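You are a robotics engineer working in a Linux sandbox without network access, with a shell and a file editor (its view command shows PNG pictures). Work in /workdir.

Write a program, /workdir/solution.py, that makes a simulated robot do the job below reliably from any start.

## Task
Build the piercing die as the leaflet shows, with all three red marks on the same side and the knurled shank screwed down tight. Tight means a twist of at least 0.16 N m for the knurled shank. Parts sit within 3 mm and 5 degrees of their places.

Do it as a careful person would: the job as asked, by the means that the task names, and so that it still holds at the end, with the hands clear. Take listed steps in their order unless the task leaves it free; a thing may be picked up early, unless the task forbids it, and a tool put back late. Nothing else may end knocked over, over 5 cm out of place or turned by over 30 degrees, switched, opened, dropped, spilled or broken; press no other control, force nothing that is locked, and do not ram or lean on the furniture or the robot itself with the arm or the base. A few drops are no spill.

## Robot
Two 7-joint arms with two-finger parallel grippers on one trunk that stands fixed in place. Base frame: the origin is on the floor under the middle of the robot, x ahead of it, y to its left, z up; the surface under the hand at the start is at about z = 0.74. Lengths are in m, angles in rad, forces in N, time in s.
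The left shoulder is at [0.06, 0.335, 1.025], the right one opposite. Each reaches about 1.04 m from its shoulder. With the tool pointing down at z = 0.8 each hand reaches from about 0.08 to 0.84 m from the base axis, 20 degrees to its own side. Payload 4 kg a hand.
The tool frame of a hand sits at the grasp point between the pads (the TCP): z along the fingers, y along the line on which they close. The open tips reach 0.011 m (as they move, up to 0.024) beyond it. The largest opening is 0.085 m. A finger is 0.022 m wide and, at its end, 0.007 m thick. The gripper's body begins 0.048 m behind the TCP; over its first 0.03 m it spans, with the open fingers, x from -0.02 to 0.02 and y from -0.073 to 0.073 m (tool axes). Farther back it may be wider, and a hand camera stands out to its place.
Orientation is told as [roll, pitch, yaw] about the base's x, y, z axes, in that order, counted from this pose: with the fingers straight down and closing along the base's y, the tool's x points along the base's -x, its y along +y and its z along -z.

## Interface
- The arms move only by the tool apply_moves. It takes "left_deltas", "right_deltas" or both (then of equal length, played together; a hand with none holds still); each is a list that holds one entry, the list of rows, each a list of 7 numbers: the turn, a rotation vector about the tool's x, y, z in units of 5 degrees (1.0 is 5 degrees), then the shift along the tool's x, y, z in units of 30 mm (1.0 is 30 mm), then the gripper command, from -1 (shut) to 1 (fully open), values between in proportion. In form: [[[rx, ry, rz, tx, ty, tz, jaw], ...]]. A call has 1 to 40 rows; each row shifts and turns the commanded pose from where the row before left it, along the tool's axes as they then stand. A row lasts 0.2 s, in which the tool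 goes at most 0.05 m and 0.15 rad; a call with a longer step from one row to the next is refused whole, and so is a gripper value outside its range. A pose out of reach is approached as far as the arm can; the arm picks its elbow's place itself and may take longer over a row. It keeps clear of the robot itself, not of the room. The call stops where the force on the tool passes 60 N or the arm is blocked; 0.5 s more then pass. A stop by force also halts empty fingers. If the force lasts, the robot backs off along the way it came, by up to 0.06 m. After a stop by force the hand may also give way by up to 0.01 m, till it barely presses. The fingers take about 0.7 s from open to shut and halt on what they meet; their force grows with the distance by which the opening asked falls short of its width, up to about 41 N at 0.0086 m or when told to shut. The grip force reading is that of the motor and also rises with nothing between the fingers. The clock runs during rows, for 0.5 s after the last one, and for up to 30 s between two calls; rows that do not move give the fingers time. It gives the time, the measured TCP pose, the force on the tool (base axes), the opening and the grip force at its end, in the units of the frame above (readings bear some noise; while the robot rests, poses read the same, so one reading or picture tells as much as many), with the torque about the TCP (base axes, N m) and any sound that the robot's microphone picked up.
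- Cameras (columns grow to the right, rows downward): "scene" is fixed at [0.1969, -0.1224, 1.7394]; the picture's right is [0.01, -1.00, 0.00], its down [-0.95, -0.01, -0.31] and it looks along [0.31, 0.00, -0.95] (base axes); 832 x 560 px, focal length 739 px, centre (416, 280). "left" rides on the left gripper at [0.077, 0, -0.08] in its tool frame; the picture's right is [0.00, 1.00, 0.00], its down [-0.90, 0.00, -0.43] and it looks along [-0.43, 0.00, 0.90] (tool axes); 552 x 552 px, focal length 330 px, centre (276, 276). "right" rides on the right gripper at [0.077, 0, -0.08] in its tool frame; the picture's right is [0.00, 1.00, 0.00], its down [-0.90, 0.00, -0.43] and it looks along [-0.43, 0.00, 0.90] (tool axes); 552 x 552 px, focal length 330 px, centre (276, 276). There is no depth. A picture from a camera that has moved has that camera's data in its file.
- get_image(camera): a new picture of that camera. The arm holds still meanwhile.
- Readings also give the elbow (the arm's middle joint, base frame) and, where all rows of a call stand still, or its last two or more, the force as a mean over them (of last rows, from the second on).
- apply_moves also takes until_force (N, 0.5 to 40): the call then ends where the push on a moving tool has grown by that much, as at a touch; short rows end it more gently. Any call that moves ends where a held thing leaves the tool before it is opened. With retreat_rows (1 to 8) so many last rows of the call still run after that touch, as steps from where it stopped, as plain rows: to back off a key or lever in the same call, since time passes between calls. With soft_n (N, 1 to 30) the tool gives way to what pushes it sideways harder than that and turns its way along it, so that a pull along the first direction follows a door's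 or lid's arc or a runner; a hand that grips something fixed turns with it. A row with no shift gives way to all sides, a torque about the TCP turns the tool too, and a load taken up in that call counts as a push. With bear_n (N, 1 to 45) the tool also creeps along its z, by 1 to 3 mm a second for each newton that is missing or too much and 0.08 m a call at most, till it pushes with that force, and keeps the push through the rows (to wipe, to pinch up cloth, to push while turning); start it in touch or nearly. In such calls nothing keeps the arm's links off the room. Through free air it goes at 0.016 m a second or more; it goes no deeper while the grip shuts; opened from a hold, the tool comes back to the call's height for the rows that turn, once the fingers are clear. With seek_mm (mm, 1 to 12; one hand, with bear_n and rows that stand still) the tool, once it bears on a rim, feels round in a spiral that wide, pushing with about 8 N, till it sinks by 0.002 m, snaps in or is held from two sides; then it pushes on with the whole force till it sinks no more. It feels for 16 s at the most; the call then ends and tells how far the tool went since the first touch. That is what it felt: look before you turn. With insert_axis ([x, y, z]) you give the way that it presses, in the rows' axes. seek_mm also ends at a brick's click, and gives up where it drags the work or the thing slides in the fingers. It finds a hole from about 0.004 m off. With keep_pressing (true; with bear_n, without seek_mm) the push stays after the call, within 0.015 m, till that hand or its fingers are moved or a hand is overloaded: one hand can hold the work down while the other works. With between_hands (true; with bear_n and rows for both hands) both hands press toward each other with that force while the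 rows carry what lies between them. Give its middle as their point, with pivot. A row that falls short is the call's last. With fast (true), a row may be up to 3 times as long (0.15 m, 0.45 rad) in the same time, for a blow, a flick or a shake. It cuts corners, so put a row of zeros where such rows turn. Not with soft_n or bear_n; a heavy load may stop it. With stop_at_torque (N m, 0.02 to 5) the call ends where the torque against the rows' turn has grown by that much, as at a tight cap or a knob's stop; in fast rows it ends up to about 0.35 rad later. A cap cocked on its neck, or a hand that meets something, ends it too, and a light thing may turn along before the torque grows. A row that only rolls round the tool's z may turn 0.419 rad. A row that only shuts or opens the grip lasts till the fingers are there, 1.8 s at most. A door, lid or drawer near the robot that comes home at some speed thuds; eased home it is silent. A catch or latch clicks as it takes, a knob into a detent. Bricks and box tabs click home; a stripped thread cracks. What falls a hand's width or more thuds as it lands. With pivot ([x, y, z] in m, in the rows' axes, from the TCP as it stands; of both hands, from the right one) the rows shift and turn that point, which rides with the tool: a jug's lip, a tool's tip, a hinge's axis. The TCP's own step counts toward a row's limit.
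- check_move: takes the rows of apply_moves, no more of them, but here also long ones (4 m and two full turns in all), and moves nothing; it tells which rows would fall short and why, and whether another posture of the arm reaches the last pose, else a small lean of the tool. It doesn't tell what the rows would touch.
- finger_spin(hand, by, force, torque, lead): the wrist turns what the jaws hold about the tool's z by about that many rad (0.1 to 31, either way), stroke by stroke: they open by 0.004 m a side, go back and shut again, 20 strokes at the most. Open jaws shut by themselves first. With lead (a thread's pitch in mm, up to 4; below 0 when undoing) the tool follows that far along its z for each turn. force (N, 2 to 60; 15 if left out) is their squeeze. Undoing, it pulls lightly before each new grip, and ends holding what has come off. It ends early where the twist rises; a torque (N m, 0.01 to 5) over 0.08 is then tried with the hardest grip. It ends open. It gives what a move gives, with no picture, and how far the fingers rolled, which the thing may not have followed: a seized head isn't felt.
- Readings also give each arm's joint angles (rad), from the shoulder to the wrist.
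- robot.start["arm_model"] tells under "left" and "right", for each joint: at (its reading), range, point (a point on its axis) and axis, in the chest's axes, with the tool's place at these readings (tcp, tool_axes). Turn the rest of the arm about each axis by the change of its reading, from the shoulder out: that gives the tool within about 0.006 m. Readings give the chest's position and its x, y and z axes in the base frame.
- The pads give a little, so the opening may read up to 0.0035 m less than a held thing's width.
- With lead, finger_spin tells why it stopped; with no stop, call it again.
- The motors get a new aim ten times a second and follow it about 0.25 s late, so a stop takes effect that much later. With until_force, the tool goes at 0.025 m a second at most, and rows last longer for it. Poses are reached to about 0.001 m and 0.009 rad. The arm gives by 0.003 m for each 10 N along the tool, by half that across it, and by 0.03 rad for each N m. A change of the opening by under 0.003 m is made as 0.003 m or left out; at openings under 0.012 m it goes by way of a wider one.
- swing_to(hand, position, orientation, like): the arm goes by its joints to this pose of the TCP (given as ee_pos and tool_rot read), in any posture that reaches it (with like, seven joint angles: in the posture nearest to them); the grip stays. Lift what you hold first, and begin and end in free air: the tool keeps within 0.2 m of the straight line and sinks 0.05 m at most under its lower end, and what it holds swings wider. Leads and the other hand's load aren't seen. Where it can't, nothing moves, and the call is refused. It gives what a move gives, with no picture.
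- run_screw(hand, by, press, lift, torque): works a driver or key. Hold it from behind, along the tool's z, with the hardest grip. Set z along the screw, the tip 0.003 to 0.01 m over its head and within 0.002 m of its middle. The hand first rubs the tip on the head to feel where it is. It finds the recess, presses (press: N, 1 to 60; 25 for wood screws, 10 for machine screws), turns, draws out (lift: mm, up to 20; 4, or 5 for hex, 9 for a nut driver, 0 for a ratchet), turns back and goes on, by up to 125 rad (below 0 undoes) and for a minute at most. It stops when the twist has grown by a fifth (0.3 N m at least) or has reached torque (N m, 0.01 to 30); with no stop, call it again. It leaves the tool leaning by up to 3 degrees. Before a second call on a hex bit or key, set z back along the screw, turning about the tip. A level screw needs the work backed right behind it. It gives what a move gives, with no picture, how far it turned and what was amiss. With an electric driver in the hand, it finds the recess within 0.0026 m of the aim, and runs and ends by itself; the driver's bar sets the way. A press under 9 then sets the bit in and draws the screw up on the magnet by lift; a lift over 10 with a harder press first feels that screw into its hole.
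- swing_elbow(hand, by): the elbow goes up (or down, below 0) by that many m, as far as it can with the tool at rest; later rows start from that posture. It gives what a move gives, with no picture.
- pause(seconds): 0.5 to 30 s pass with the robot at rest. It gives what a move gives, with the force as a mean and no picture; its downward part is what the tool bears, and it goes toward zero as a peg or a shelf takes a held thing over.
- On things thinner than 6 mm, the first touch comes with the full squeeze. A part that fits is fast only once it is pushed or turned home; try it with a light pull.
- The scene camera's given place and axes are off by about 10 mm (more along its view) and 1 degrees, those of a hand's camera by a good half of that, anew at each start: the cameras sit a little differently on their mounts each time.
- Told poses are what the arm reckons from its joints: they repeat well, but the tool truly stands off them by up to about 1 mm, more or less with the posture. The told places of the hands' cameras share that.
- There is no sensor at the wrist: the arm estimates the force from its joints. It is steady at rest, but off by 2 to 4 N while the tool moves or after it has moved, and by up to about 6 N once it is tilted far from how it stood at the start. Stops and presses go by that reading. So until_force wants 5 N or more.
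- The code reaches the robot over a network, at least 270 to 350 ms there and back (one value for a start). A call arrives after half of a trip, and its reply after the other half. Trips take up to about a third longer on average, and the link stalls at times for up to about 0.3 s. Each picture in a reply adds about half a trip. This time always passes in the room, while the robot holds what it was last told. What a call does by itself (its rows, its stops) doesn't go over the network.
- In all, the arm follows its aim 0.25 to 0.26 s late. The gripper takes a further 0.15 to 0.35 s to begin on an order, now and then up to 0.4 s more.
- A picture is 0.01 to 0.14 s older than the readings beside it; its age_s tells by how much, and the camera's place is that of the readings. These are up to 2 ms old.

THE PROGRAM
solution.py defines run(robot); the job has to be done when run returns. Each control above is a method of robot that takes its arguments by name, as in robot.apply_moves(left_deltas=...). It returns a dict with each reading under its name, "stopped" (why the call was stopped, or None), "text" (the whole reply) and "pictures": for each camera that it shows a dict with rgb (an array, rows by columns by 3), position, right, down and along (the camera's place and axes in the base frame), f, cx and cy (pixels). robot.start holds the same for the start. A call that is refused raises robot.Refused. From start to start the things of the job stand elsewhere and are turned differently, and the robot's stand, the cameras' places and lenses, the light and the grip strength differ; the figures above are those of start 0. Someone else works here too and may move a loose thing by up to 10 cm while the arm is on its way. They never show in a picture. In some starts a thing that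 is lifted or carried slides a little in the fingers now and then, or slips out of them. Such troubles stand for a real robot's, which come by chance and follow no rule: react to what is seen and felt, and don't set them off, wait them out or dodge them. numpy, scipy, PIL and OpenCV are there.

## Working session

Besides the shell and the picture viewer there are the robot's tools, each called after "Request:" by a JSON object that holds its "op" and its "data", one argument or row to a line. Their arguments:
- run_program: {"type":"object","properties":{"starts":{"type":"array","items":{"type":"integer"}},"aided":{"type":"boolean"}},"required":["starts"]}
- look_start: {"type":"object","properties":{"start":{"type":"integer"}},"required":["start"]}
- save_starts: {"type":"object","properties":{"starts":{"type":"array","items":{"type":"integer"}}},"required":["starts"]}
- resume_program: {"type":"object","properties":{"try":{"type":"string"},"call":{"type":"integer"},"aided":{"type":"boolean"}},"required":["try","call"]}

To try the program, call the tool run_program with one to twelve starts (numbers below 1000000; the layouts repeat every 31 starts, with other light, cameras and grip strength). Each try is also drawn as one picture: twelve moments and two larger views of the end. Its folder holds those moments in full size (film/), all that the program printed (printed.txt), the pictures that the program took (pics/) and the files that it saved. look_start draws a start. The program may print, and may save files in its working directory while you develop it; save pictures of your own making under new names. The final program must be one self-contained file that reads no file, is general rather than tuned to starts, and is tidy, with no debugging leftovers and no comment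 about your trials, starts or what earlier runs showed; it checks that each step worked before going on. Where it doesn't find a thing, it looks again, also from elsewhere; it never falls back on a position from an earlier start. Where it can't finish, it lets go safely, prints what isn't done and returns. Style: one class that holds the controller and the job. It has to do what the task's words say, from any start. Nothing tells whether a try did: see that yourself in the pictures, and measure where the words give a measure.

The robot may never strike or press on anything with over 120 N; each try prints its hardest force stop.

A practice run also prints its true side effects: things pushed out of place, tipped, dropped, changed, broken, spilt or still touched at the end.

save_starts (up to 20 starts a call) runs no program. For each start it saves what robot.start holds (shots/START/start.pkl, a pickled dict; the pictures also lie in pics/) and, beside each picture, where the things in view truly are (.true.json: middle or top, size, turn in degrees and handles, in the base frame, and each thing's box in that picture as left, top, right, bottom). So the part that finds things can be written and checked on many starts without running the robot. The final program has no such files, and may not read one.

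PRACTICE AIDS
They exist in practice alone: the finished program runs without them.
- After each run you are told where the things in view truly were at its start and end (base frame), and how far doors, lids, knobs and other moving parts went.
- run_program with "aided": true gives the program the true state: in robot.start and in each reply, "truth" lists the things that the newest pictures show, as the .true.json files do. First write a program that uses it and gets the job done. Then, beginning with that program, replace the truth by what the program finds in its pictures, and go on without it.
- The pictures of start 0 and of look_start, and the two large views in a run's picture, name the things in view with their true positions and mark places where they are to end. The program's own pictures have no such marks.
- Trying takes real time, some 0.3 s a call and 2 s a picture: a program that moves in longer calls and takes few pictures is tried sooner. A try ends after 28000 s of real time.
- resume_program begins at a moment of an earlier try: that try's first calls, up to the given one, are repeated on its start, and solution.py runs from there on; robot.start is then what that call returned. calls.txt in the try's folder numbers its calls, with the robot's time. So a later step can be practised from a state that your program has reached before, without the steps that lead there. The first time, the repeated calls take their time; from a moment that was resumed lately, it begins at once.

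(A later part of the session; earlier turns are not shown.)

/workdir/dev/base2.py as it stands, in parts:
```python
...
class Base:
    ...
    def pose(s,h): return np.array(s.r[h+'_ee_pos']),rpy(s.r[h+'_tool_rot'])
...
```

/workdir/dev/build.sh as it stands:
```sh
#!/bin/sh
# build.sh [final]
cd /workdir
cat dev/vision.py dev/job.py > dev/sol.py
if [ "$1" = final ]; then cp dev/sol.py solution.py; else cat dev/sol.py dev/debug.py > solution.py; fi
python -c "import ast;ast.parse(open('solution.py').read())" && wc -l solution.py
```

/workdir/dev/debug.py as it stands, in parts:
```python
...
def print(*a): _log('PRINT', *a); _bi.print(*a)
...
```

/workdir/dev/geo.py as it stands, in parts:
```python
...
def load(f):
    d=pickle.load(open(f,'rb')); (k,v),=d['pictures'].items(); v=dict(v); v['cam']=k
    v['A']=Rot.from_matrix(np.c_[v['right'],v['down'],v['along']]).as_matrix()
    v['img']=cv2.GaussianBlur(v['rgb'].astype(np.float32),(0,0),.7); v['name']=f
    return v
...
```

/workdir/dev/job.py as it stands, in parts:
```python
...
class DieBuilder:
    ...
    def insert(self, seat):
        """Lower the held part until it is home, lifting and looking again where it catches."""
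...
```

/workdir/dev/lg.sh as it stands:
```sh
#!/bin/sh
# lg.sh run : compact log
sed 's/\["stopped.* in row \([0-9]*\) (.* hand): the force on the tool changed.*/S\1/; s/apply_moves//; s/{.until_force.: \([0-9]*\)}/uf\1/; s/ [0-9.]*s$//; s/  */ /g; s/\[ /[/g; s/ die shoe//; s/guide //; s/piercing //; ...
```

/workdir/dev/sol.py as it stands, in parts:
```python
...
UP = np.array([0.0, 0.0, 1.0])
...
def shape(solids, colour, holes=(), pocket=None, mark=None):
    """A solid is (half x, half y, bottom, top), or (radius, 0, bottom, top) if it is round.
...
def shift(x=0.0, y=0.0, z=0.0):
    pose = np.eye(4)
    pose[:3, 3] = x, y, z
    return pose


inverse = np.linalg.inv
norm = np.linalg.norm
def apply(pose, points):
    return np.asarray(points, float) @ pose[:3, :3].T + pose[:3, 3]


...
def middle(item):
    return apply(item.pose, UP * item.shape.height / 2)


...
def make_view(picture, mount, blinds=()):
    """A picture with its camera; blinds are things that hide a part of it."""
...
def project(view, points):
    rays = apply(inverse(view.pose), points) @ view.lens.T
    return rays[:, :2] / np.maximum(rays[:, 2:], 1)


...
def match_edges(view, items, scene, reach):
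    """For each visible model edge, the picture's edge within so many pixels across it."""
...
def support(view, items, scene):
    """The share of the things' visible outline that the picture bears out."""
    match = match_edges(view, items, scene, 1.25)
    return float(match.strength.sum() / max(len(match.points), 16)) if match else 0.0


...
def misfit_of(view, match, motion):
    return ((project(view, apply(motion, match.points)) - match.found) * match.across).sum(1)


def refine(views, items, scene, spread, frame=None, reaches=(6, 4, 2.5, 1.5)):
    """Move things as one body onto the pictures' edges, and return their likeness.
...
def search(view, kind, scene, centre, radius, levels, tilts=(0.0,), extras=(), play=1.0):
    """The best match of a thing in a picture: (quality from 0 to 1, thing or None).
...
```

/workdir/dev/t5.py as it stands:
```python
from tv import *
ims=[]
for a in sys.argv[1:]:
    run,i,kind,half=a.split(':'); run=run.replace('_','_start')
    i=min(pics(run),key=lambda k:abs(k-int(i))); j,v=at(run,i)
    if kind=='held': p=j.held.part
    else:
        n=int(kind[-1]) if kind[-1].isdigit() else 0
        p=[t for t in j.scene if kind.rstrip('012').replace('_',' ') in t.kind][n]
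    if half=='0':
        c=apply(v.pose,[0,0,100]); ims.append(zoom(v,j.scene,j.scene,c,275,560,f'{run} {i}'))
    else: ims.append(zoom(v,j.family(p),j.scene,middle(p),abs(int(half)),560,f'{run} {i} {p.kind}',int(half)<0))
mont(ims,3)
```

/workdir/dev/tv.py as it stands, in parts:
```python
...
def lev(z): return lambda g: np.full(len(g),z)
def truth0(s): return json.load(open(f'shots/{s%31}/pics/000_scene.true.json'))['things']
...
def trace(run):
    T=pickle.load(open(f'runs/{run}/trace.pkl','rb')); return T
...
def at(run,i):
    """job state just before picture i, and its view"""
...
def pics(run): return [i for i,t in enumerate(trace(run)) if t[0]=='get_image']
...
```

View /workdir/start0/pics/000_scene.png

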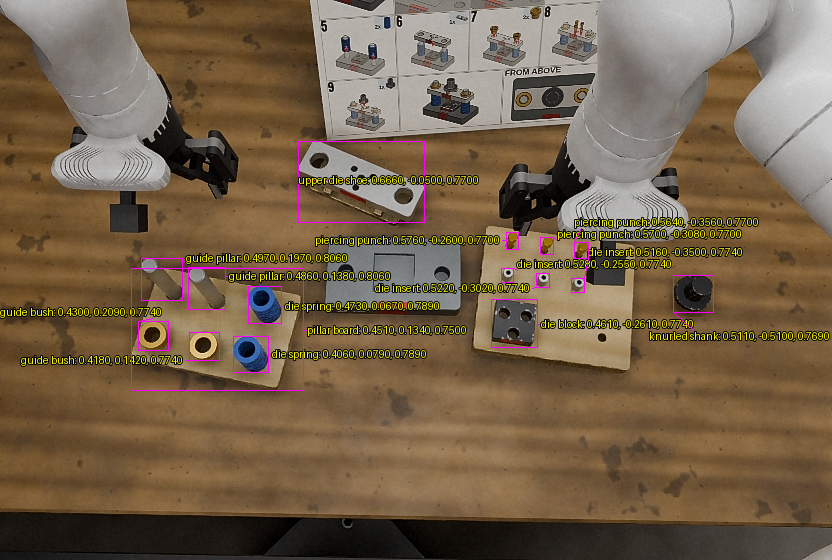

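```bash
cd /workdir && cat dev/stats.py; W=150 dev/lg.sh 008_start5 | head -150
```

```text
from tv import *
import collections
C=collections.defaultdict(list); S=[]
for run in sorted(os.path.basename(r) for r in glob.glob('runs/008*')):
    P=pics(run)
    for i in P[:75]:
        j,v=at(run,i)
        if not v.blinds or (j.mounts['left']==np.eye(4)).all(): continue
        good=[]
        for it in j.scene:
            T=[t for t in v.truth or [] if t['name']==it.kind and norm(np.multiply(t['centre'],1e3)-middle(it))<2.5 and t['tilt']<2]
            if T and tilt_of(it.pose)<.02 and in_picture(v,project(v,middle(it)[None]))[0]: good.append(it)
        g=np.stack(np.meshgrid(np.arange(380,800,15),np.arange(-600,600,15),[740]),-1).reshape(-1,3).astype(float)
        px=visible_pixels(v,g,j.scene)
        if len(px)<10: continue
        rgb=np.float32(v.rgb)/255+.04; lg=np.log(rgb)
        ch=np.dstack([lg[...,0]-lg[...,2],lg[...,0]-lg[...,1],v.colour[...,1]])
        ch=cv2.GaussianBlur(ch,(0,0),.8)
        ok=v.lab[...,0]>20
        ref=[np.percentile(ch[...,0][ok],75),np.median(ch[...,0][ok])]
        C['table'].append([*np.median(sample(ch,px[None])[0],0),*ref,int(run.split('start')[1]),j.hand=='left'])
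        for it in good:
            px=visible_pixels(v,upper_surface(it),without(j.scene,it))
            if len(px)>8: C[it.kind+(' held' if j.held and j.held.part is it else '')].append([*np.median(sample(ch,px[None])[0],0),*ref,0,0])
            if len(px)>8: S.append((run,i,[k for k,t in enumerate(j.scene) if t is it][0]))
pickle.dump(S,open('dev/good.pkl','wb'))
f=lambda a:np.round(np.percentile(a,[1,10,50,90,99]),2)
for k,a in sorted(C.items()):
    a=np.array(a); print('%-20s'%k,len(a),'abs',f(a[:,0]),'rel75',f(a[:,0]-a[:,3]),'L',f(a[:,2]))
a=np.array(C['table'])
for s in np.unique(a[:,5]):
    print(s,[(np.round(np.percentile(a[(a[:,5]==s)&(a[:,6]==h),0],[0,50,100]),2)) for h in(0,1)])
1   #1 t7 swing_to {'hand': 'left', 'position': [0.4, 0.45, 1.03], 'orientation': [0, 0, 3.141592653589793], 'like': [0.3, 0.15, 0, 1.85, 0, 1.15, 0.3
2   #3 t15 swing_to {'hand': 'right', 'position': [0.4, -0.45, 1.03], 'orientation': [0, 0, 3.141592653589793], 'like': [-0.3, 0.15, 0, 1.85, 0, 1.15,
4 @6  spot lower True [612.1 -86.3 753.9] t1.5 y0.4 q [1.0]
5   spot pillar board True [618.1 136.2 744.3] t1.6 y13.1 q [0.99]
6   spot upper True [722.1 -107.7 769.4] t0.7 y-1.3 ERR [32.1 14.3 -0.6] t0 y-2.0 q [1.0, 1.0]
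7   spot punch board True [707.2 -351.9 749.5] t1.6 y18.7 ERR [35.2 13.1 -2.5] t0 y18.0 q [0.97]
8   spot shank True [471. -242.3 763.4] t1.1 y-1.0 ERR [34. 12.7 -5.6] t0 y144.0 q [0.96]
10 @8  spot lower True [578.2 -93.9 758.8] t0.3 y0.0 ERR [-1.8 6.1 4.8] t0 y0.0 q [0.97]
12 @10  spot lower True [583.7 -95.3 759.4] t1.2 y0.0 ERR [3.7 4.7 5.4] t0 y0.0 q [0.93]
14 @12  spot lower True [584.5 -99.6 758.2] t0.8 y0.1 ERR [4.5 0.4 4.2] t0 y0.0 q [0.98]
16 @14  spot lower True [581. -104.9 757.8] t1.2 y0.1 ERR [1. -4.9 3.8] t0 y0.0 q [0.91]
17   mount [-2. 4.1 6.4] [4.7 5.5 3.2] [579.5 -99.3 740. ] 0.0017 misfit 0.61
19 @17  spot lower True [577.7 -100.3 756.1] t0.4 y0.3 ERR [-2.3 -0.3 2.1] t0 y0.0 q [0.98]
21 @19  spot lower True [579.6 -101.8 756.1] t0.7 y0.3 ERR [-0.4 -1.8 2.1] t0 y0.0 q [0.89]
23 @21  spot lower True [581.2 -100.8 755.9] t0.3 y0.4 ERR [1.2 -0.8 1.9] t0 y0.0 q [0.98]
25 @23  spot lower True [581.4 -98.9 756.2] t0.6 y0.2 ERR [1.4 1.1 2.2] t0 y0.0 q [0.96]
26   mount [-0.2 0.8 2.8] [0.3 -3.6 3.1] [579.7 -99.6 740. ] 0.0011 misfit 0.50
28 @25  spot pillar board True [585.5 123.1 749.6] t0.2 y12.9 ERR [-0.5 0.1 -0.4] t0 y13.0 q [0.96]
30 @27  spot pillar board True [585.4 123.2 749.5] t0.1 y12.9 ERR [-0.6 0.2 -0.5] t0 y13.0 q [0.96]
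31   track pillar board True [585.5 123.2 749.6] t0.0 y12.9 ERR [-0.5 0.2 -0.4] t0 y13.0 q [0.96]
33 @30  spot upper True [688.9 -120.6 768.7] t0.1 y-1.5 ERR [-1.1 1.4 -1.3] t0 y-2.0 q [1.0, 1.0]
35 @32  spot upper True [689. -121. 768.2] t0.0 y-1.7 ERR [-1. 1. -1.8] t0 y-2.0 q [0.97, 0.97]
36   track upper True [689. -120.7 768.8] t0.0 y-1.6 ERR [-1. 1.3 -1.2] t0 y-2.0 q [0.97]
38 @34  spot punch board True [671.6 -364.2 751. ] t0.1 y18.6 ERR [-0.4 0.8 -1. ] t0 y18.0 q [0.88]
40 @36  spot punch board True [671.6 -364.7 750.7] t0.1 y18.5 ERR [-0.4 0.3 -1.3] t0 y18.0 q [0.91]
41   track punch board True [671.6 -364.4 751. ] t0.0 y18.5 ERR [-0.4 0.6 -1. ] t0 y18.0 q [0.86]
43 @38  spot shank True [436. -254.3 767.2] t0.1 y-0.0 ERR [-1. 0.7 -1.8] t0 y144.0 q [0.98]
45 @40  spot shank True [436.7 -254.6 768.3] t0.1 y-0.0 ERR [-0.3 0.4 -0.7] t0 y144.0 q [0.97]
46   track shank True [436.7 -254.5 768.4] t0.0 y-0.3 ERR [-0.3 0.5 -0.6] t0 y144.0 q [0.96]
47   plan == block t130 right cost 0.25 grip 0.00 w54/74 | lean 0 roll 0.3 str 552 bend 0.8 | lean 0 roll -0.4 str 575 bend 0.9 q []
49 @43  track punch board True [671.8 -364.6 751. ] t0.0 y18.6 ERR [-0.2 0.4 -1. ] t0 y18.0 q [0.87]
50   track block True [606.7 -328.4 773. ] t0.0 y18.7 ERR [-0.3 0.6 -1. ] t0 y18.0 q [0.96]
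51   #44 t138 uf10 right [0.6064, -0.3279, 0.7908] F [-0.2, -1.2, 3.5] w 0.074 
53 @48  measure_held None foot moved [-0.7 0.1 1.7] turned [0.1 0. 0.1] ERR [-0.4 0.7 -0.5] t0 y0.0 q [0.76, 'max', 0.88, 60]
54   track lower True [579.6 -99.3 754. ] t0.0 y0.1 ERR [-0.4 0.7 -0. ] t0 y0.0 q [0.99]
55   #50 t149 uf8 right [0.5796, -0.0991, 0.7893] F [-0.9, -3.1, -1.0] w 0.054 
57 @53  track lower True [579.8 -99.3 754. ] t0.0 y0.0 ERR [-0.2 0.7 -0. ] t0 y0.0 q [0.95]
58   standing_proud block -0.5 off [0.2 0.2 -0.5] [0. -0. -0.1] ERR [-0. 0.9 -0.5] t0 y0.0 q [0.93]
59   plan == insert t152 right cost 0.30 grip 0.00 w13/33 | lean 0 roll -0.0 str 612 bend 1.0 | lean 0 roll 0.1 str 592 bend 1.0 q []
61 @56  track punch board True [671.9 -364.5 751. ] t0.0 y18.6 ERR [-0.1 0.5 -1. ] t0 y18.0 q [0.89]
62   track insert True [664.7 -293. 773. ] t0.0 y18.6 ERR [-0.3 1. -1. ] t0 y18.0 q [0.93]
63   #57 t160 uf10 right [0.6644, -0.2925, 0.7967] F [0.2, 0.4, 1.5] w 0.0337 
65 @61  measure_held None foot moved [0.2 0.1 0.1] turned [-0. 0.2 0. ] ERR [-0.9 0.9 -0.9] t0 y45.0 q [0.93]
66   track lower True [579.8 -99.4 754. ] t0.0 y-0.0 ERR [-0.2 0.6 -0. ] t0 y0.0 q [0.89]
67   track block True [580.3 -98.9 772. ] t0.0 y-0.9 ERR [0.3 1.1 -0. ] t0 y0.0 q [0.78]
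68   #63 t170 uf8 right [0.5887, -0.0842, 0.8144] F [-1.3, -0.8, 2.2] w 0.014 S5
70 @65  measure_held None foot moved [0.2 -0.4 0.1] turned [0. 0.2 -0. ] ERR [0.2 0.7 -0.5] t0 y45.0 q [0.92]
71   track lower True [580. -99.2 754. ] t0.0 y-0.0 ERR [0. 0.8 -0. ] t0 y0.0 q [0.89]
72   track block True [580.5 -98.7 772. ] t0.0 y-1.0 ERR [0.5 1.3 -0. ] t0 y0.0 q [0.75]
73   #67 t175 uf8 right [0.5887, -0.0847, 0.814] F [-1.9, -0.7, 3.7] w 0.014 S4
75 @69  measure_held None foot moved [0.3 0.1 0.1] turned [0. 0.2 0. ] ERR [-0.4 0.4 -1.2] t0 y45.0 q [0.92]
76   track lower True [579.9 -99.2 754. ] t0.0 y-0.0 ERR [-0.1 0.8 -0. ] t0 y0.0 q [0.92]
77   track block True [580.5 -98.7 772. ] t0.0 y-1.1 ERR [0.5 1.3 -0. ] t0 y0.0 q [0.79]
78   #71 t180 uf8 right [0.5908, -0.084, 0.8152] F [-1.1, -0.7, 1.3] w 0.014 S4
80 @73  measure_held None foot moved [-0.5 -0.2 -0.1] turned [-0. 0.3 -0. ] ERR [-0.5 0.9 -0.8] t0 y45.0 q [0.95]
81   track lower True [579.6 -99.5 754. ] t0.0 y-0.0 ERR [-0.4 0.5 -0. ] t0 y0.0 q [0.91]
82   track block True [580.3 -99. 772. ] t0.0 y-1.0 ERR [0.3 1. 0. ] t0 y0.0 q [0.79]
83   #75 t185 uf8 right [0.5877, -0.0847, 0.8063] F [-1.8, -1.7, 2.5] w 0.014 S6
85 @78  track lower True [579.6 -99.4 754. ] t0.0 y-0.1 ERR [-0.4 0.6 -0. ] t0 y0.0 q [0.87]
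86   track block True [579.7 -99.1 772. ] t0.0 y-0.3 ERR [-0.3 0.9 0. ] t0 y0.0 q [0.92]
87   standing_proud insert -0.1 off [-0. -0. -0.1] [0. -0. -0.] ERR [0.2 0.6 -0.1] t0 y45.0 q [0.91]
88   plan == insert t188 right cost 0.32 grip 0.00 w13/33 | lean 0 roll 0.1 str 625 bend 1.1 | lean 0 roll 0.6 str 580 bend 0.9 q []
90 @81  track punch board True [671.9 -364.4 751. ] t0.0 y18.4 ERR [-0.1 0.6 -1. ] t0 y18.0 q [0.84]
91   track insert True [680. -338.5 773. ] t0.0 y18.4 ERR [0. 0.5 -1. ] t0 y18.0 q [0.95]
92   #82 t196 uf10 right [0.6799, -0.3379, 0.7975] F [-0.1, -1.8, 3.1] w 0.034 
94 @86  measure_held None foot moved [0.4 0.2 0.1] turned [-0. 0.3 -0. ] ERR [-0.9 0.1 -1.3] t0 y75.0 q [0.9]
95   track lower True [579.7 -99.3 754. ] t0.0 y-0.1 ERR [-0.3 0.7 -0. ] t0 y0.0 q [0.89]
96   track block True [579.8 -99.1 772. ] t0.0 y0.3 ERR [-0.2 0.9 0. ] t0 y0.0 q [0.87]
97   #88 t206 uf8 right [0.5885, -0.1139, 0.8147] F [-1.2, 0.6, 3.7] w 0.014 S5
99 @90  measure_held None foot moved [-0.8 -0.3 1.4] turned [-0.1 1.1 -0.1] ERR [-0.9 -0.5 -1.8] t0 y75.0 q [0.75, 'max', 0.87, 60]
100   track lower True [579.9 -99.3 754. ] t0.0 y-0.1 ERR [-0.1 0.7 -0. ] t0 y0.0 q [0.9]
101   track block True [580. -99.2 772. ] t0.0 y0.4 ERR [0. 0.8 0. ] t0 y0.0 q [0.85]
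102   #92 t212 uf8 right [0.5894, -0.1128, 0.8154] F [-1.1, -0.9, 1.8] w 0.014 S5
103   #93 t215 uf25 right [0.5889, -0.1128, 0.8064] F [-1.4, -1.1, 1.7] w 0.014 S9
105 @96  track lower True [579.8 -99.2 754. ] t0.0 y-0.2 ERR [-0.2 0.8 -0. ] t0 y0.0 q [0.9]
106   track block True [579.8 -98.9 772. ] t0.0 y0.1 ERR [-0.2 1.1 0. ] t0 y0.0 q [0.87]
107   standing_proud insert -0.3 off [0. 0. -0.3] [0. -0. -0.] ERR [-0.7 1.4 -0.3] t0 y75.0 q [0.98]
108   plan == insert t218 right cost 0.31 grip 0.00 w13/33 | lean 0 roll -0.1 str 642 bend 1.1 | lean 0 roll -0.4 str 563 bend 0.9 q []
110 @99  track punch board True [671.8 -364.5 751. ] t0.0 y18.5 ERR [-0.2 0.5 -1. ] t0 y18.0 q [0.87]
111   track insert True [695.2 -384.2 773. ] t0.0 y18.5 ERR [0.2 0.8 -1. ] t0 y18.0 q [0.88]
112   #100 t226 uf10 right [0.6961, -0.3837, 0.7969] F [-0.5, 0.3, 3.4] w 0.034 
114 @104  measure_held None foot moved [-0.1 0.1 0.1] turned [-0. 0.1 -0. ] ERR [-0.5 0.2 -0.4] t0 y30.0 q [0.9]
115   track lower True [579.8 -99.3 754. ] t0.0 y0.0 ERR [-0.2 0.7 -0. ] t0 y0.0 q [0.93]
116   track block True [579.9 -99.1 772. ] t0.0 y-0.1 ERR [-0.1 0.9 0. ] t0 y0.0 q [0.93]
117   #106 t237 uf8 right [0.5635, -0.099, 0.8061] F [-1.8, -1.0, 2.1] w 0.0137 S6
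119 @109  track lower True [579.9 -99.4 754. ] t0.0 y0.1 ERR [-0.1 0.6 -0. ] t0 y0.0 q [0.97]
120   track block True [580.1 -99.2 772. ] t0.0 y0.0 ERR [0.1 0.8 0. ] t0 y0.0 q [0.99]
121   standing_proud insert -0.3 off [0. 0. -0.3] [-0. -0. -0.] ERR [0.1 0.8 -0.3] t0 y30.0 q [0.87]
122   check left hand would fall short: row 6, 7, 8 (row 6: the arm would meet the other arm; short by 0.056 m and 0.035 rad; no clear posture reaches
123   plan == pillar t240 right cost 0.99 grip 0.00 w20/40 | lean 10 roll 0.0 str 686 bend 1.1 | lean 10 roll -0.1 str 505 bend 0.7 q []
125 @114  track pillar board True [585. 123.5 749.6] t0.0 y12.7 ERR [-1. 0.5 -0.4] t0 y13.0 q [0.93]
126   track pillar True [616.3 141.1 805.1] t0.0 y12.7 ERR [-0.7 1.1 -0.9] t0 y13.0 q [0.93]
127   #115 t249 uf10 right [0.6146, 0.1395, 0.8339] F [0.3, -0.5, 2.6] w 0.0396 
129 @119  measure_held None foot moved [-5.7 0.1 11.3] turned [-0.2 -2.1 0. ] ERR [-1.1 0.6 -12.2] t0 y-15.0 q [0.6, 'max', 0.69, 60]
130   track lower True [579.4 -99.2 754. ] t0.0 y0.1 ERR [-0.6 0.8 -0. ] t0 y0.0 q [0.95]
132 @121  measure_held None foot moved [2.2 -0.3 0.4] turned [0. 1. 0.] ERR [0.3 0.5 -12.9] t2 y-15.0 q [0.69, 'max', 0.75, 60]
133   track lower True [579.5 -99.1 754. ] t0.0 y0.1 ERR [-0.5 0.9 -0. ] t0 y0.0 q [0.94]
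134   #123 t264 uf8 right [0.5773, -0.1662, 0.8474] F [0.8, -0.2, -0.7] w 0.0196 
136 @126  track lower True [579.8 -99. 754. ] t0.0 y0.1 ERR [-0.2 1. -0. ] t0 y0.0 q [0.95]
137   standing_proud pillar -1.0 off [0.2 -0.1 -1. ] [0. 0. 0.] ERR [0.1 0.9 -1.5] t0 y-19.0 q [0.95]
138   plan == pillar t268 left cost 0.16 grip 0.00 w20/40 | lean 0 roll -0.1 str 572 bend 1.0 | lean 0 roll 0.1 str 648 bend 1.2 q []
140 @131  track pillar board True [585.2 123.1 749.6] t0.0 y12.9 ERR [-0.8 0.1 -0.4] t0 y13.0 q [0.97]
141   track pillar True [602.8 199.1 805.1] t0.0 y12.9 ERR [-0.2 0.1 -0.9] t0 y13.0 q [0.97]
142   #132 t282 uf10 left [0.6025, 0.1994, 0.8353] F [-1.5, 0.2, 1.5] w 0.04 
144 @136  measure_held None foot moved [5.9 -1. 0.2] turned [0.4 4. -0.2] ERR [1.9 -0.4 -0.6] t1 y0.0 q [0.64, 'max', 0.72, 60]
145   track lower True [579.8 -99.5 754. ] t0.0 y-0.1 ERR [-0.2 0.5 -0. ] t0 y0.0 q [0.97]
147 @138  measure_held None foot moved [-5.6 0.8 -1.7] turned [-0.7 -5. 0. ] ERR [1.2 -0.3 0.6] t4 y0.0 q [0.55, 'max', 0.84, 60]
148   track lower True [580. -99.6 754. ] t0.0 y0.0 ERR [-0. 0.4 -0. ] t0 y0.0 q [0.97]
150 @140  measure_held None foot moved [-0.1 0.1 0.2] turned [-0.1 -0.1 -0. ] ERR [1. -0.4 0.7] t1 y0.0 q [0.78, 'max', 0.79, 60]
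151   track lower True [579.8 -99.4 754. ] t0.0 y-0.0 ERR [-0.2 0.6 -0. ] t0 y0.0 q [0.97]
152   #142 t300 uf8 left [0.578, -0.0327, 0.8401] F [1.1, -1.0, -2.7] w 0.0196 S7
153   #143 t302 uf25 left [0.5788, -0.0334, 0.8377] F [-0.4, 0.6, 9.3] w 0.0196 
155 @146  track lower True [579.8 -99.4 754. ] t0.0 y-0.0 ERR [-0.2 0.6 -0. ] t0 y0.0 q [0.98]
156   standing_proud pillar -0.1 off [0.1 0.2 -0.1] [-0. 0. -0.] ERR [-0.1 0.8 -0.6] t0 y1.0 q [0.96]
157   check right hand would fall short: row 3, 4, 5, 6, 7 (row 3: the arm would meet the other arm; short by 0.082 m and 0.07 rad; another posture of
158   check right hand would fall short: row 3, 4, 5, 6, 7 (row 3: the arm would meet the other arm; short by 0.086 m and 0.122 rad; another posture o
159   check right hand would fall short: row 3, 4, 5, 6, 7 (row 3: the arm would meet the other arm; short by 0.089 m and 0.122 rad; another posture o
160   check right hand would fall short: row 3, 4, 5, 6, 7 (row 3: the arm would meet the other arm; short by 0.083 m and 0.105 rad; another posture o
161   check right hand would fall short: row 3, 4, 5, 6, 7 (row 3: the arm would meet the other arm; short by 0.079 m and 0.035 rad; another posture o
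162   check right hand would fall short: row 3, 4, 5, 6, 7 (row 3: the arm would meet the other arm; short by 0.081 m and 0.052 rad; another posture o
163   check right hand would fall short: row 3, 4, 5, 6, 7 (row 3: the arm would meet the other arm; short by 0.082 m and 0.07 rad; another posture of
164   check right hand would fall short: row 3, 4, 5, 6, 7 (row 3: the arm would meet the other arm; short by 0.086 m and 0.122 rad; another posture o
165   check right hand would fall short: row 3, 4, 5, 6, 7 (row 3: the arm would meet the other arm; short by 0.086 m and 0.122 rad; another posture o
166   check right hand would fall short: row 3, 4, 5, 6, 7, 8, 9 (row 3: the arm would meet the other arm; short by 0.058 m and 0.157 rad; another pos
167   check right hand would fall short: row 3, 4, 5, 6, 7 (row 3: the arm would meet the other arm; short by 0.08 m and 0.105 rad; another posture of
168   check right hand would fall short: row 3, 4, 5, 6, 7 (row 3: the arm would meet the other arm; short by 0.089 m and 0.122 rad; another posture o
169   check right hand would fall short: row 3, 4, 5, 6, 7 (row 3: the arm would meet the other arm; short by 0.082 m and 0.07 rad; another posture of
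170   check right hand would fall short: row 3, 4, 5, 6, 7, 8, 9 (row 3: the arm would meet the other arm; short by 0.055 m and 0.157 rad; another pos
171   check right hand would fall short: row 3, 4, 5, 6, 7 (row 3: the arm would meet the other arm; short by 0.082 m and 0.105 rad; another posture o
172   check right hand would fall short: row 3, 4, 5, 6, 7 (row 3: the arm would meet the other arm; short by 0.083 m and 0.105 rad; another posture o
173   check right hand would fall short: row 3, 4, 5, 6, 7 (row 3: the arm would meet the other arm; short by 0.076 m and 0.105 rad; another posture o
174   check right hand would fall short: row 3, 4, 5, 6, 7 (row 3: the arm would meet the other arm; short by 0.089 m and 0.122 rad; another posture o
175   check right hand would fall short: row 3, 4, 5, 6, 7 (row 3: the arm would meet the other arm; short by 0.077 m and 0.052 rad; another posture o
176   check right hand would fall short: row 3, 4, 5, 6, 7 (row 3: the arm would meet the other arm; short by 0.079 m and 0.035 rad; another posture o
177   check right hand would fall short: row 3, 4, 5, 6, 7, 8, 9, 10, 11, 12 (row 3: the arm would meet the other arm; short by 0.01 m and 0.052 rad; 
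178   check right hand would fall short: row 3, 4, 5, 6, 7 (row 3: the arm would meet the other arm; short by 0.081 m and 0.052 rad; another posture o
179   check right hand would fall short: row 3, 4, 5, 6, 7 (row 3: the arm would meet the other arm; short by 0.081 m and 0.052 rad; another posture o
180   check right hand would fall short: row 3, 4, 5, 6, 7, 8 (row 3: the arm would meet the other arm; short by 0.04 m and 0.105 rad; another posture
181   plan == spring t305 left cost 1.13 grip 0.00 w33/53 | lean 10 roll -0.1 str 584 bend 0.8 | lean 10 roll -0.0 str 674 bend 1.1 q []
183 @174  track pillar board True [585.5 123.2 749.6] t0.0 y12.8 ERR [-0.5 0.2 -0.4] t0 y13.0 q [0.97]
184   track spring True [632.4 70.3 788.6] t0.0 y12.8 ERR [0.4 0.3 -0.4] t0 y13.0 q [0.98]
185   #175 t323 uf10 left [0.6309, 0.0713, 0.8226] F [-0.3, -0.5, 0.8] w 0.0533 
187 @179  measure_held None foot moved [0.1 0.2 -0.2] turned [-0.2 0.2 -0. ] ERR [0.3 0.1 0.5] t0 y0.0 q [0.89]
188   track lower True [579.8 -99.9 754. ] t0.0 y0.1 ERR [-0.2 0.1 -0. ] t0 y0.0 q [0.94]
189   #181 t339 uf8 left [0.5782, -0.1637, 0.831] F [-1.2, -0.4, 3.9] w 0.034 
191 @184  track lower True [579.9 -99.5 754. ] t0.0 y0.1 ERR [-0.1 0.5 -0. ] t0 y0.0 q [0.92]
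192   standing_proud spring 0.6 off [-0.1 0.2 0.6] [-0. 0. -0.] ERR [1. -0.3 0.6] t0 y0.0 q [0.93]
193   plan == spring t342 left cost 0.06 grip 0.00 w33/53 | lean 0 roll -0.1 str 588 bend 1.0 | lean 0 roll 0.1 str 648 bend 1.2 q []
195 @188  track pillar board True [585.4 123.6 749.6] t0.0 y12.8 ERR [-0.6 0.6 -0.4] t0 y13.0 q [0.97]
196   track spring True [566.1 55.7 788.6] t0.0 y12.8 ERR [0.1 0.7 -0.4] t0 y13.0 q [0.99]
```

```bash
cd /workdir && dev/build.sh && PYTHONPATH=dev python dev/t5.py 008_5:48:held:-150 008_5:61:held:-120 008_5:136:held:-150 008_5:179:held:-200 008_5:245:held:-150 008_5:278:lower:-200; grep -n "punch" runs/008_start*/log.txt | grep "plan ==" | head; grep -n "left the" runs/008*/log.txt | cut -c1-250
```

```text
1273 solution.py
runs/008_start0/log.txt:292:  plan == piercing punch t490 right cost 1.99 grip 0.52 w13/33 | lean 15 roll -0.3 str 447 bend 0.4 | lean 15 roll 0.1 str 478 bend 0.6 q [] 0.7s
runs/008_start0/log.txt:316:  plan == piercing punch t545 right cost 0.32 grip 0.00 w13/33 | lean 0 roll 0.1 str 519 bend 0.8 | lean 0 roll 0.6 str 549 bend 1.0 q [] 0.1s
runs/008_start5/log.txt:327:  plan == piercing punch t470 right cost 3.29 grip 0.67 w13/33 | lean 30 roll 1.3 str 679 bend 1.4 | lean 30 roll -1.0 str 666 bend 1.5 q [] 0.9s
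runs/008_start25/log.txt:343:   #350 t500 apply_moves {} left [0.6825, 0.103, 0.902] F [0.4, 0.7, 0.6] w 0.0 ['stopped in row 8 (left hand): the held thing left the tool; the commanded pose is now the measured one']
runs/008_start6/log.txt:107:   #109 t216 apply_moves {} left [0.6916, 0.0644, 0.8491] F [-1.4, -2.8, -0.5] w 0.0 ['stopped in row 7 (left hand): the held thing left the tool; the commanded pose is now the measured one']Traceback (most recent call last):
  File "/workdir/dev/t5.py", line 1, in <module>
    from tv import *
  File "/workdir/dev/tv.py", line 2, in <module>
    from sol import *
  File "/workdir/dev/sol.py", line 16, in <module>
    import cv2
ModuleNotFoundError: No module named 'cv2'
```

View /workdir/dev/a.png

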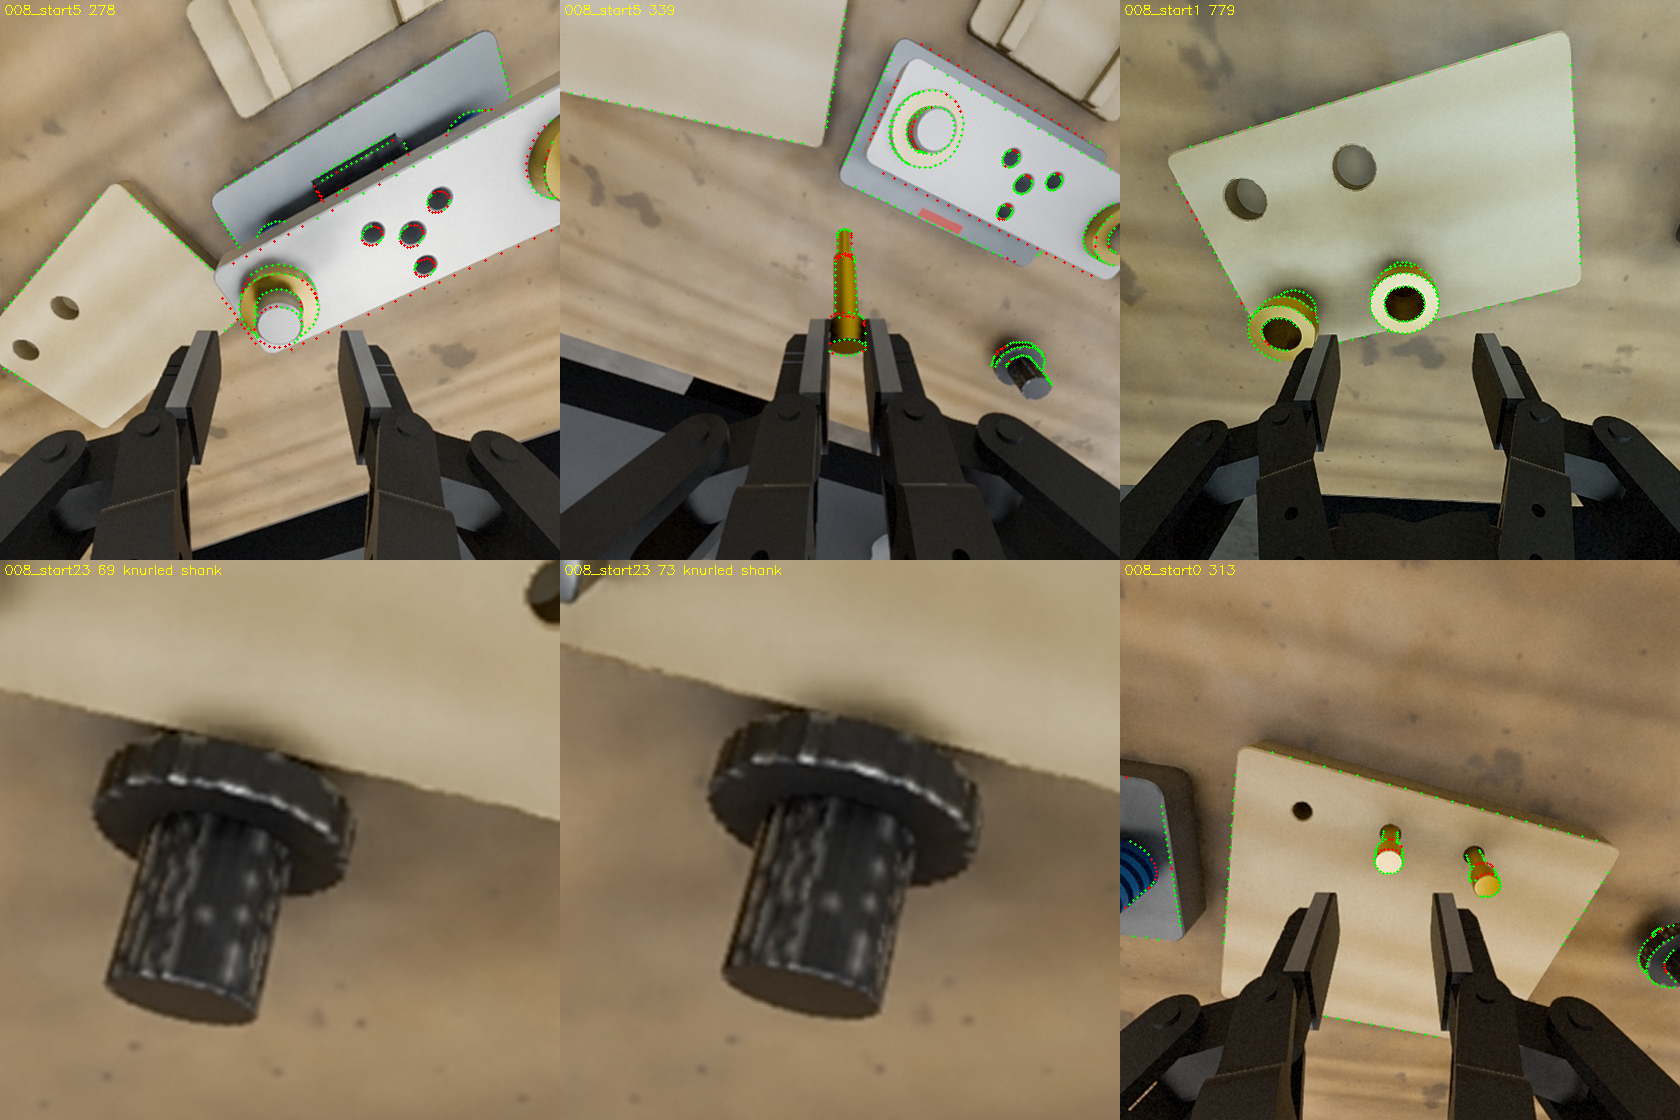

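```bash
cd /workdir && python dev/t5.py 008_5:48:held:-150 008_5:61:held:-120 008_5:136:held:-150 008_5:179:held:-200 008_5:225:held:-150 008_0:300:held:-150 2>&1 | tail -3; python - <<'E'
import sys; sys.path.insert(0,'dev')
from tv import *
for r in ['008_start0','008_start5']:
    print(r,[(i,trace(r)[i][3]['held'].part.kind.split()[1][:3]) for i in pics(r) if trace(r)[i][3]['held']])
E
```

```text
    if kind=='held': p=j.held.part
                       ^^^^^^^^^^^
AttributeError: 'NoneType' object has no attribute 'part'
008_start0 [(62, 'blo'), (75, 'ins'), (79, 'ins'), (83, 'ins'), (87, 'ins'), (110, 'ins'), (123, 'ins'), (136, 'pil'), (151, 'pil'), (177, 'spr'), (190, 'spr'), (220, 'die'), (237, 'bus'), (250, 'bus'), (299, 'pun'), (301, 'pun')]
008_start5 [(48, 'blo'), (61, 'ins'), (65, 'ins'), (69, 'ins'), (73, 'ins'), (86, 'ins'), (90, 'ins'), (104, 'ins'), (119, 'pil'), (121, 'pil'), (136, 'pil'), (138, 'pil'), (140, 'pil'), (179, 'spr'), (193, 'spr'), (245, 'die'), (258, 'bus'), (272, 'bus'), (337, 'pun'), (339, 'pun'), (341, 'pun'), (344, 'pun'), (346, 'pun'), (348, 'pun'), (350, 'pun'), (352, 'pun'), (354, 'pun'), (356, 'pun'), (358, 'pun'), (360, 'pun')]
```

```bash
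cd /workdir && python dev/t5.py 008_5:48:held:-150 008_5:61:held:-120 008_5:136:held:-150 008_5:179:held:-200 008_5:258:held:-150 008_0:299:held:-150 2>&1 | tail -3
```

```text
(no output)
```

View /workdir/dev/a.png

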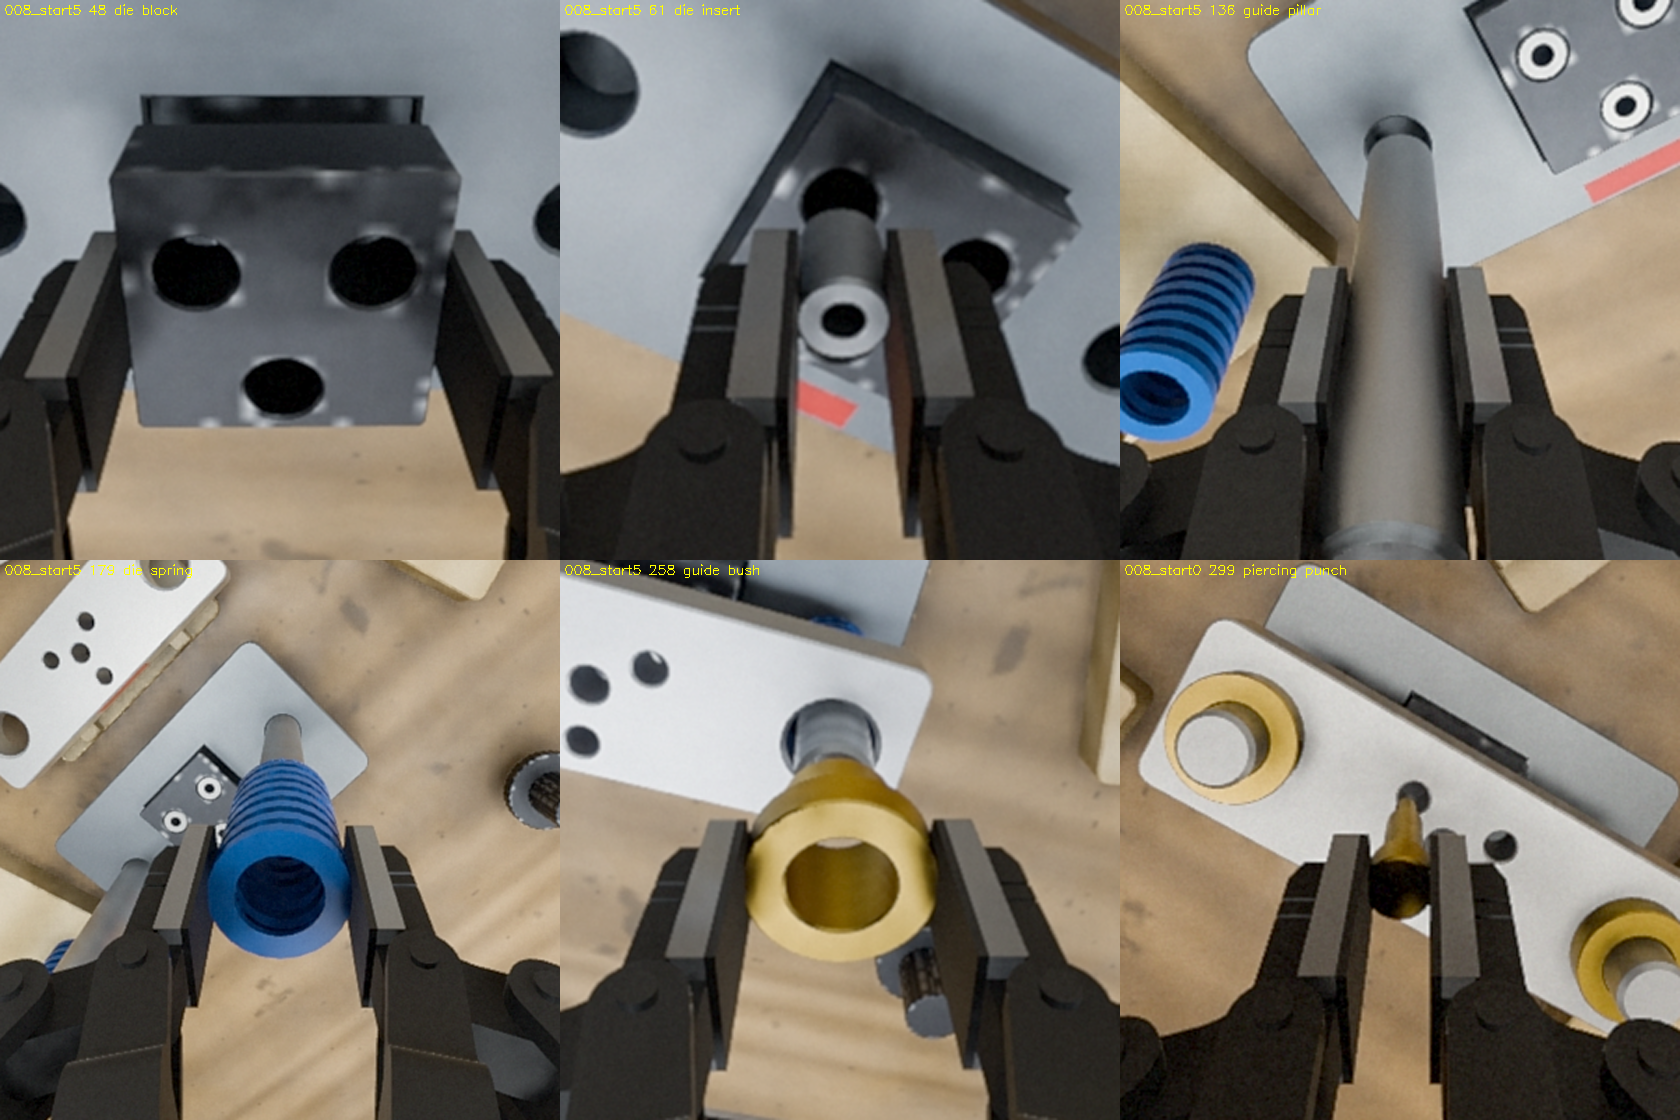

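```bash
cd /workdir && cat > dev/fit.py <<'E'
from tv import *
import collections, scipy.sparse as sp, scipy.sparse.linalg as sl
G=pickle.load(open('dev/good.pkl','rb')); by=collections.defaultdict(list)
for r,i,k in G: by[r,i].append(k)
rows=collections.defaultdict(list)
for (r,i),ks in by.items():
    j,v=at(r,i)
    for k in ks:
        it=j.scene[k]
        if not(j.held and j.held.part is it):
            t=min((t for t in v.truth if t['name']==it.kind),key=lambda t:norm(np.multiply(t['centre'],1e3)-middle(it)))
            it.pose=shift(z=round(t['centre'][2]*1e3)-middle(it)[2])@it.pose
        refine([v],[it],j.scene,(1,1,0,0,0,0 if it.shape.round else .02),reaches=(3,2,1.5))
        m=match_edges(v,[it],j.scene,2.5)
        if not m or support(v,[it],j.scene)<.6: continue
        L=apply(inverse(it.pose),m.points); e=-misfit_of(v,m,np.eye(4)); R=it.pose[:3,:3]
        d=lambda w:((project(v,m.points+.1*w@R.T)-project(v,m.points))*m.across).sum(1)*10
        keys=[];N=[]
        for p in L:
            h=[h for h in it.shape.holes if abs(np.hypot(p[0]-h[0],p[1]-h[1])-h[3])<1e-3 and abs(p[2]-h[2])<1e-3]
            if h: h=h[0]; keys.append(('hole',h[3],h[2])); N.append([(p[0]-h[0])/h[3],(p[1]-h[1])/h[3],0])
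            elif it.shape.round:
                rr=np.hypot(*p[:2]); N.append([p[0]/rr,p[1]/rr,0]); z=[z for s in it.shape.solids for z in s[2:] if abs(z-p[2])<1e-3]
                keys.append(('rim',round(rr,1),z[0]) if z else ('side',round(rr,1),0))
            else:
                a,b=it.shape.solids[0][:2] if abs(p[2]-it.shape.height)<.01 else (it.shape.pocket[0],)*2
                x=abs(abs(p[0])-a)<.01; keys.append(('x' if x else 'y',a if x else b,round(p[2],1))); N.append([np.sign(p[0])*x,np.sign(p[1])*(not x),0])
        rows[it.kind].append((keys,e,m.strength,d(np.array(N)),d(UP),d(np.array([1.,0,0])),d(np.array([0,1.,0]))))
for kind,R in rows.items():
    K=sorted({k for r in R for k in r[0]}); I=[];J=[];V=[];E=[];W=[];n=0;KK=[]
    for vi,(keys,e,s,dr,dz,dx,dy) in enumerate(R):
        for q,k in enumerate(keys):
            ki=K.index(k); I+=[n]*4; J+=[2*ki,2*ki+1,2*len(K)+2*vi,2*len(K)+2*vi+1]; V+=[dr[q],dz[q],dx[q],dy[q]]; E.append(e[q]); W.append(s[q]); n+=1; KK.append(ki)
    A=sp.csr_matrix((V,(I,J))); E=np.array(E); W=np.array(W); KK=np.array(KK); x=np.zeros(A.shape[1])
    for _ in range(8):
        w=W/(1+((A@x-E)/.6)**2); x=sl.spsolve((A.T@sp.diags(w)@A+sp.eye(len(x))).tocsc(),A.T@(w*E))
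    print(kind,len(R),'|',' | '.join('%s %.1f%+.2f z%.0f%+.2f s%.2f e%.2f'%(k[0],k[1],x[2*i],k[2],x[2*i+1],W[KK==i].mean(),np.median(abs(A@x-E)[KK==i])) for i,k in enumerate(K) if (KK==i).sum()>50))
E
python dev/fit.py; cat > dev/t6.py <<'E'
from tv import *
for s in range(31):
    d=pickle.load(open(f'shots/{s}/start.pkl','rb')); v=make_view(d['pictures']['scene'],np.eye(4)); T=truth0(s)
    t=[t for t in T if t['name']=='lower die shoe']
    if t: print(s,np.round(np.multiply(t[0]['centre'][:2],1e3)),t[0]['yaw'],end='; ')
    else:
        q,it=search(v,'lower die shoe',[],(600,0),300,lev(740),play=12); print(s,'~',it and np.round(middle(it)[:2]),'q%.1f'%q,end='; ')
E
python dev/t6.py
```

```text
pillar board 80 | x 65.0-0.19 z20-0.27 s1.00 e0.13 | y 100.0-0.19 z20-0.64 s0.99 e0.17
guide pillar 156 | rim 9.9+0.29 z1+0.41 s0.96 e0.50 | rim 9.9-0.03 z123-0.12 s0.98 e0.24 | side 9.9-0.05 z0-0.00 s0.97 e0.23
die spring 159 | hole 10.7-0.27 z58+0.14 s1.00 e0.23 | rim 16.6+0.11 z0+0.37 s1.00 e0.19 | rim 16.6+0.44 z58+0.03 s0.98 e0.22 | side 16.6+0.12 z0+0.00 s1.00 e0.20
guide bush 209 | hole 10.3+1.27 z0+0.14 s0.98 e0.14 | hole 10.3-0.03 z28-0.18 s1.00 e0.30 | rim 12.2+0.09 z0+0.78 s0.99 e0.19 | rim 17.5+0.11 z18+0.05 s0.99 e0.24 | rim 17.5+0.02 z28+0.04 s0.99 e0.22 | side 12.2+0.15 z0+0.00 s0.99 e0.18 | side 17.5-0.11 z0-0.00 s1.00 e0.37
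upper die shoe 102 | hole 4.4+0.13 z20-0.56 s0.99 e0.27 | hole 5.0+0.12 z20-0.58 s1.00 e0.27 | hole 12.5+0.10 z19-0.87 s0.99 e0.44 | x 27.0-0.12 z20-0.65 s0.99 e0.33 | y 88.0-0.35 z20-0.33 s0.94 e0.23
punch board 67 | hole 5.5-0.25 z24+0.95 s0.51 e1.22 | x 90.0-0.38 z24-0.20 s0.99 e0.16 | y 105.0-0.22 z24-0.65 s0.97 e0.21
die block 216 | hole 7.6-0.24 z20-0.31 s0.99 e0.74 | x 26.8-0.06 z20-0.32 s0.96 e0.28 | y 26.8-0.01 z20-0.16 s0.97 e0.31
die insert 431 | hole 3.4-0.39 z20+0.04 s1.00 e0.32 | rim 6.7+0.15 z0+0.47 s0.97 e0.21 | rim 6.7-0.25 z20+0.06 s1.00 e0.16 | side 6.7-0.15 z0+0.00 s0.89 e0.50
piercing punch 195 | rim 4.0+0.80 z42-0.25 s0.79 e0.44 | rim 6.5-0.22 z42+0.35 s0.88 e0.39 | rim 6.5-0.37 z52-0.13 s0.99 e0.42 | side 4.0+0.38 z0-0.00 s1.00 e0.23 | side 6.5-0.23 z0-0.00 s1.00 e0.30
knurled shank 21 | rim 13.8-0.17 z26+0.95 s0.88 e0.26 | rim 13.8-0.21 z58-0.54 s0.99 e0.25 | rim 24.7+0.00 z18+1.09 s0.97 e0.31 | rim 24.7+0.02 z26+0.16 s1.00 e0.23 | side 13.8-0.10 z0-0.00 s0.97 e0.31 | side 24.7+0.07 z0+0.00 s1.00 e0.24
lower die shoe 193 | hole 10.2+0.08 z27-0.03 s1.00 e0.47 | x 27.8+0.15 z26+1.09 s0.99 e0.19 | x 51.2-0.05 z28-0.15 s0.99 e0.19 | y 27.8+0.37 z26+1.50 s0.97 e0.18 | y 91.2+0.20 z28-0.33 s1.00 e0.20
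0 ~ [524. -89.] q1.0; 1 ~ [580. 104.] q0.9; 2 ~ [ 580. -116.] q1.0; 3 ~ [614.  -8.] q1.0; 4 ~ [526. -50.] q0.9; 5 ~ [612. -86.] q1.0; 6 ~ [668. 100.] q1.0; 7 ~ [628. -38.] q1.0; 8 ~ [585.  33.] q0.9; 9 ~ [506. -37.] q1.0; 10 ~ [573.  20.] q1.0; 11 [580. -50.] -90.0; 12 ~ [889. -70.] q0.6; 13 ~ [613. -71.] q0.9; 14 ~ [643. -35.] q0.6; 15 ~ [635.   5.] q1.0; 16 ~ [543.  30.] q1.0; 17 ~ [665.   0.] q1.0; 18 ~ None q0.0; 19 ~ [513. 100.] q1.0; 20 ~ [577. -43.] q1.0; 21 ~ [639. -54.] q1.0; 22 ~ [592. -57.] q1.0; 23 ~ [530.  91.] q1.0; 24 ~ [528. -51.] q1.0; 25 ~ [700. -53.] q1.0; 26 ~ [580. -44.] q0.6; 27 ~ [ 877. -185.] q0.6; 28 ~ [640.  85.] q1.0; 29 ~ [619. -50.] q1.0; 30 ~ [654. -91.] q1.0; 
```

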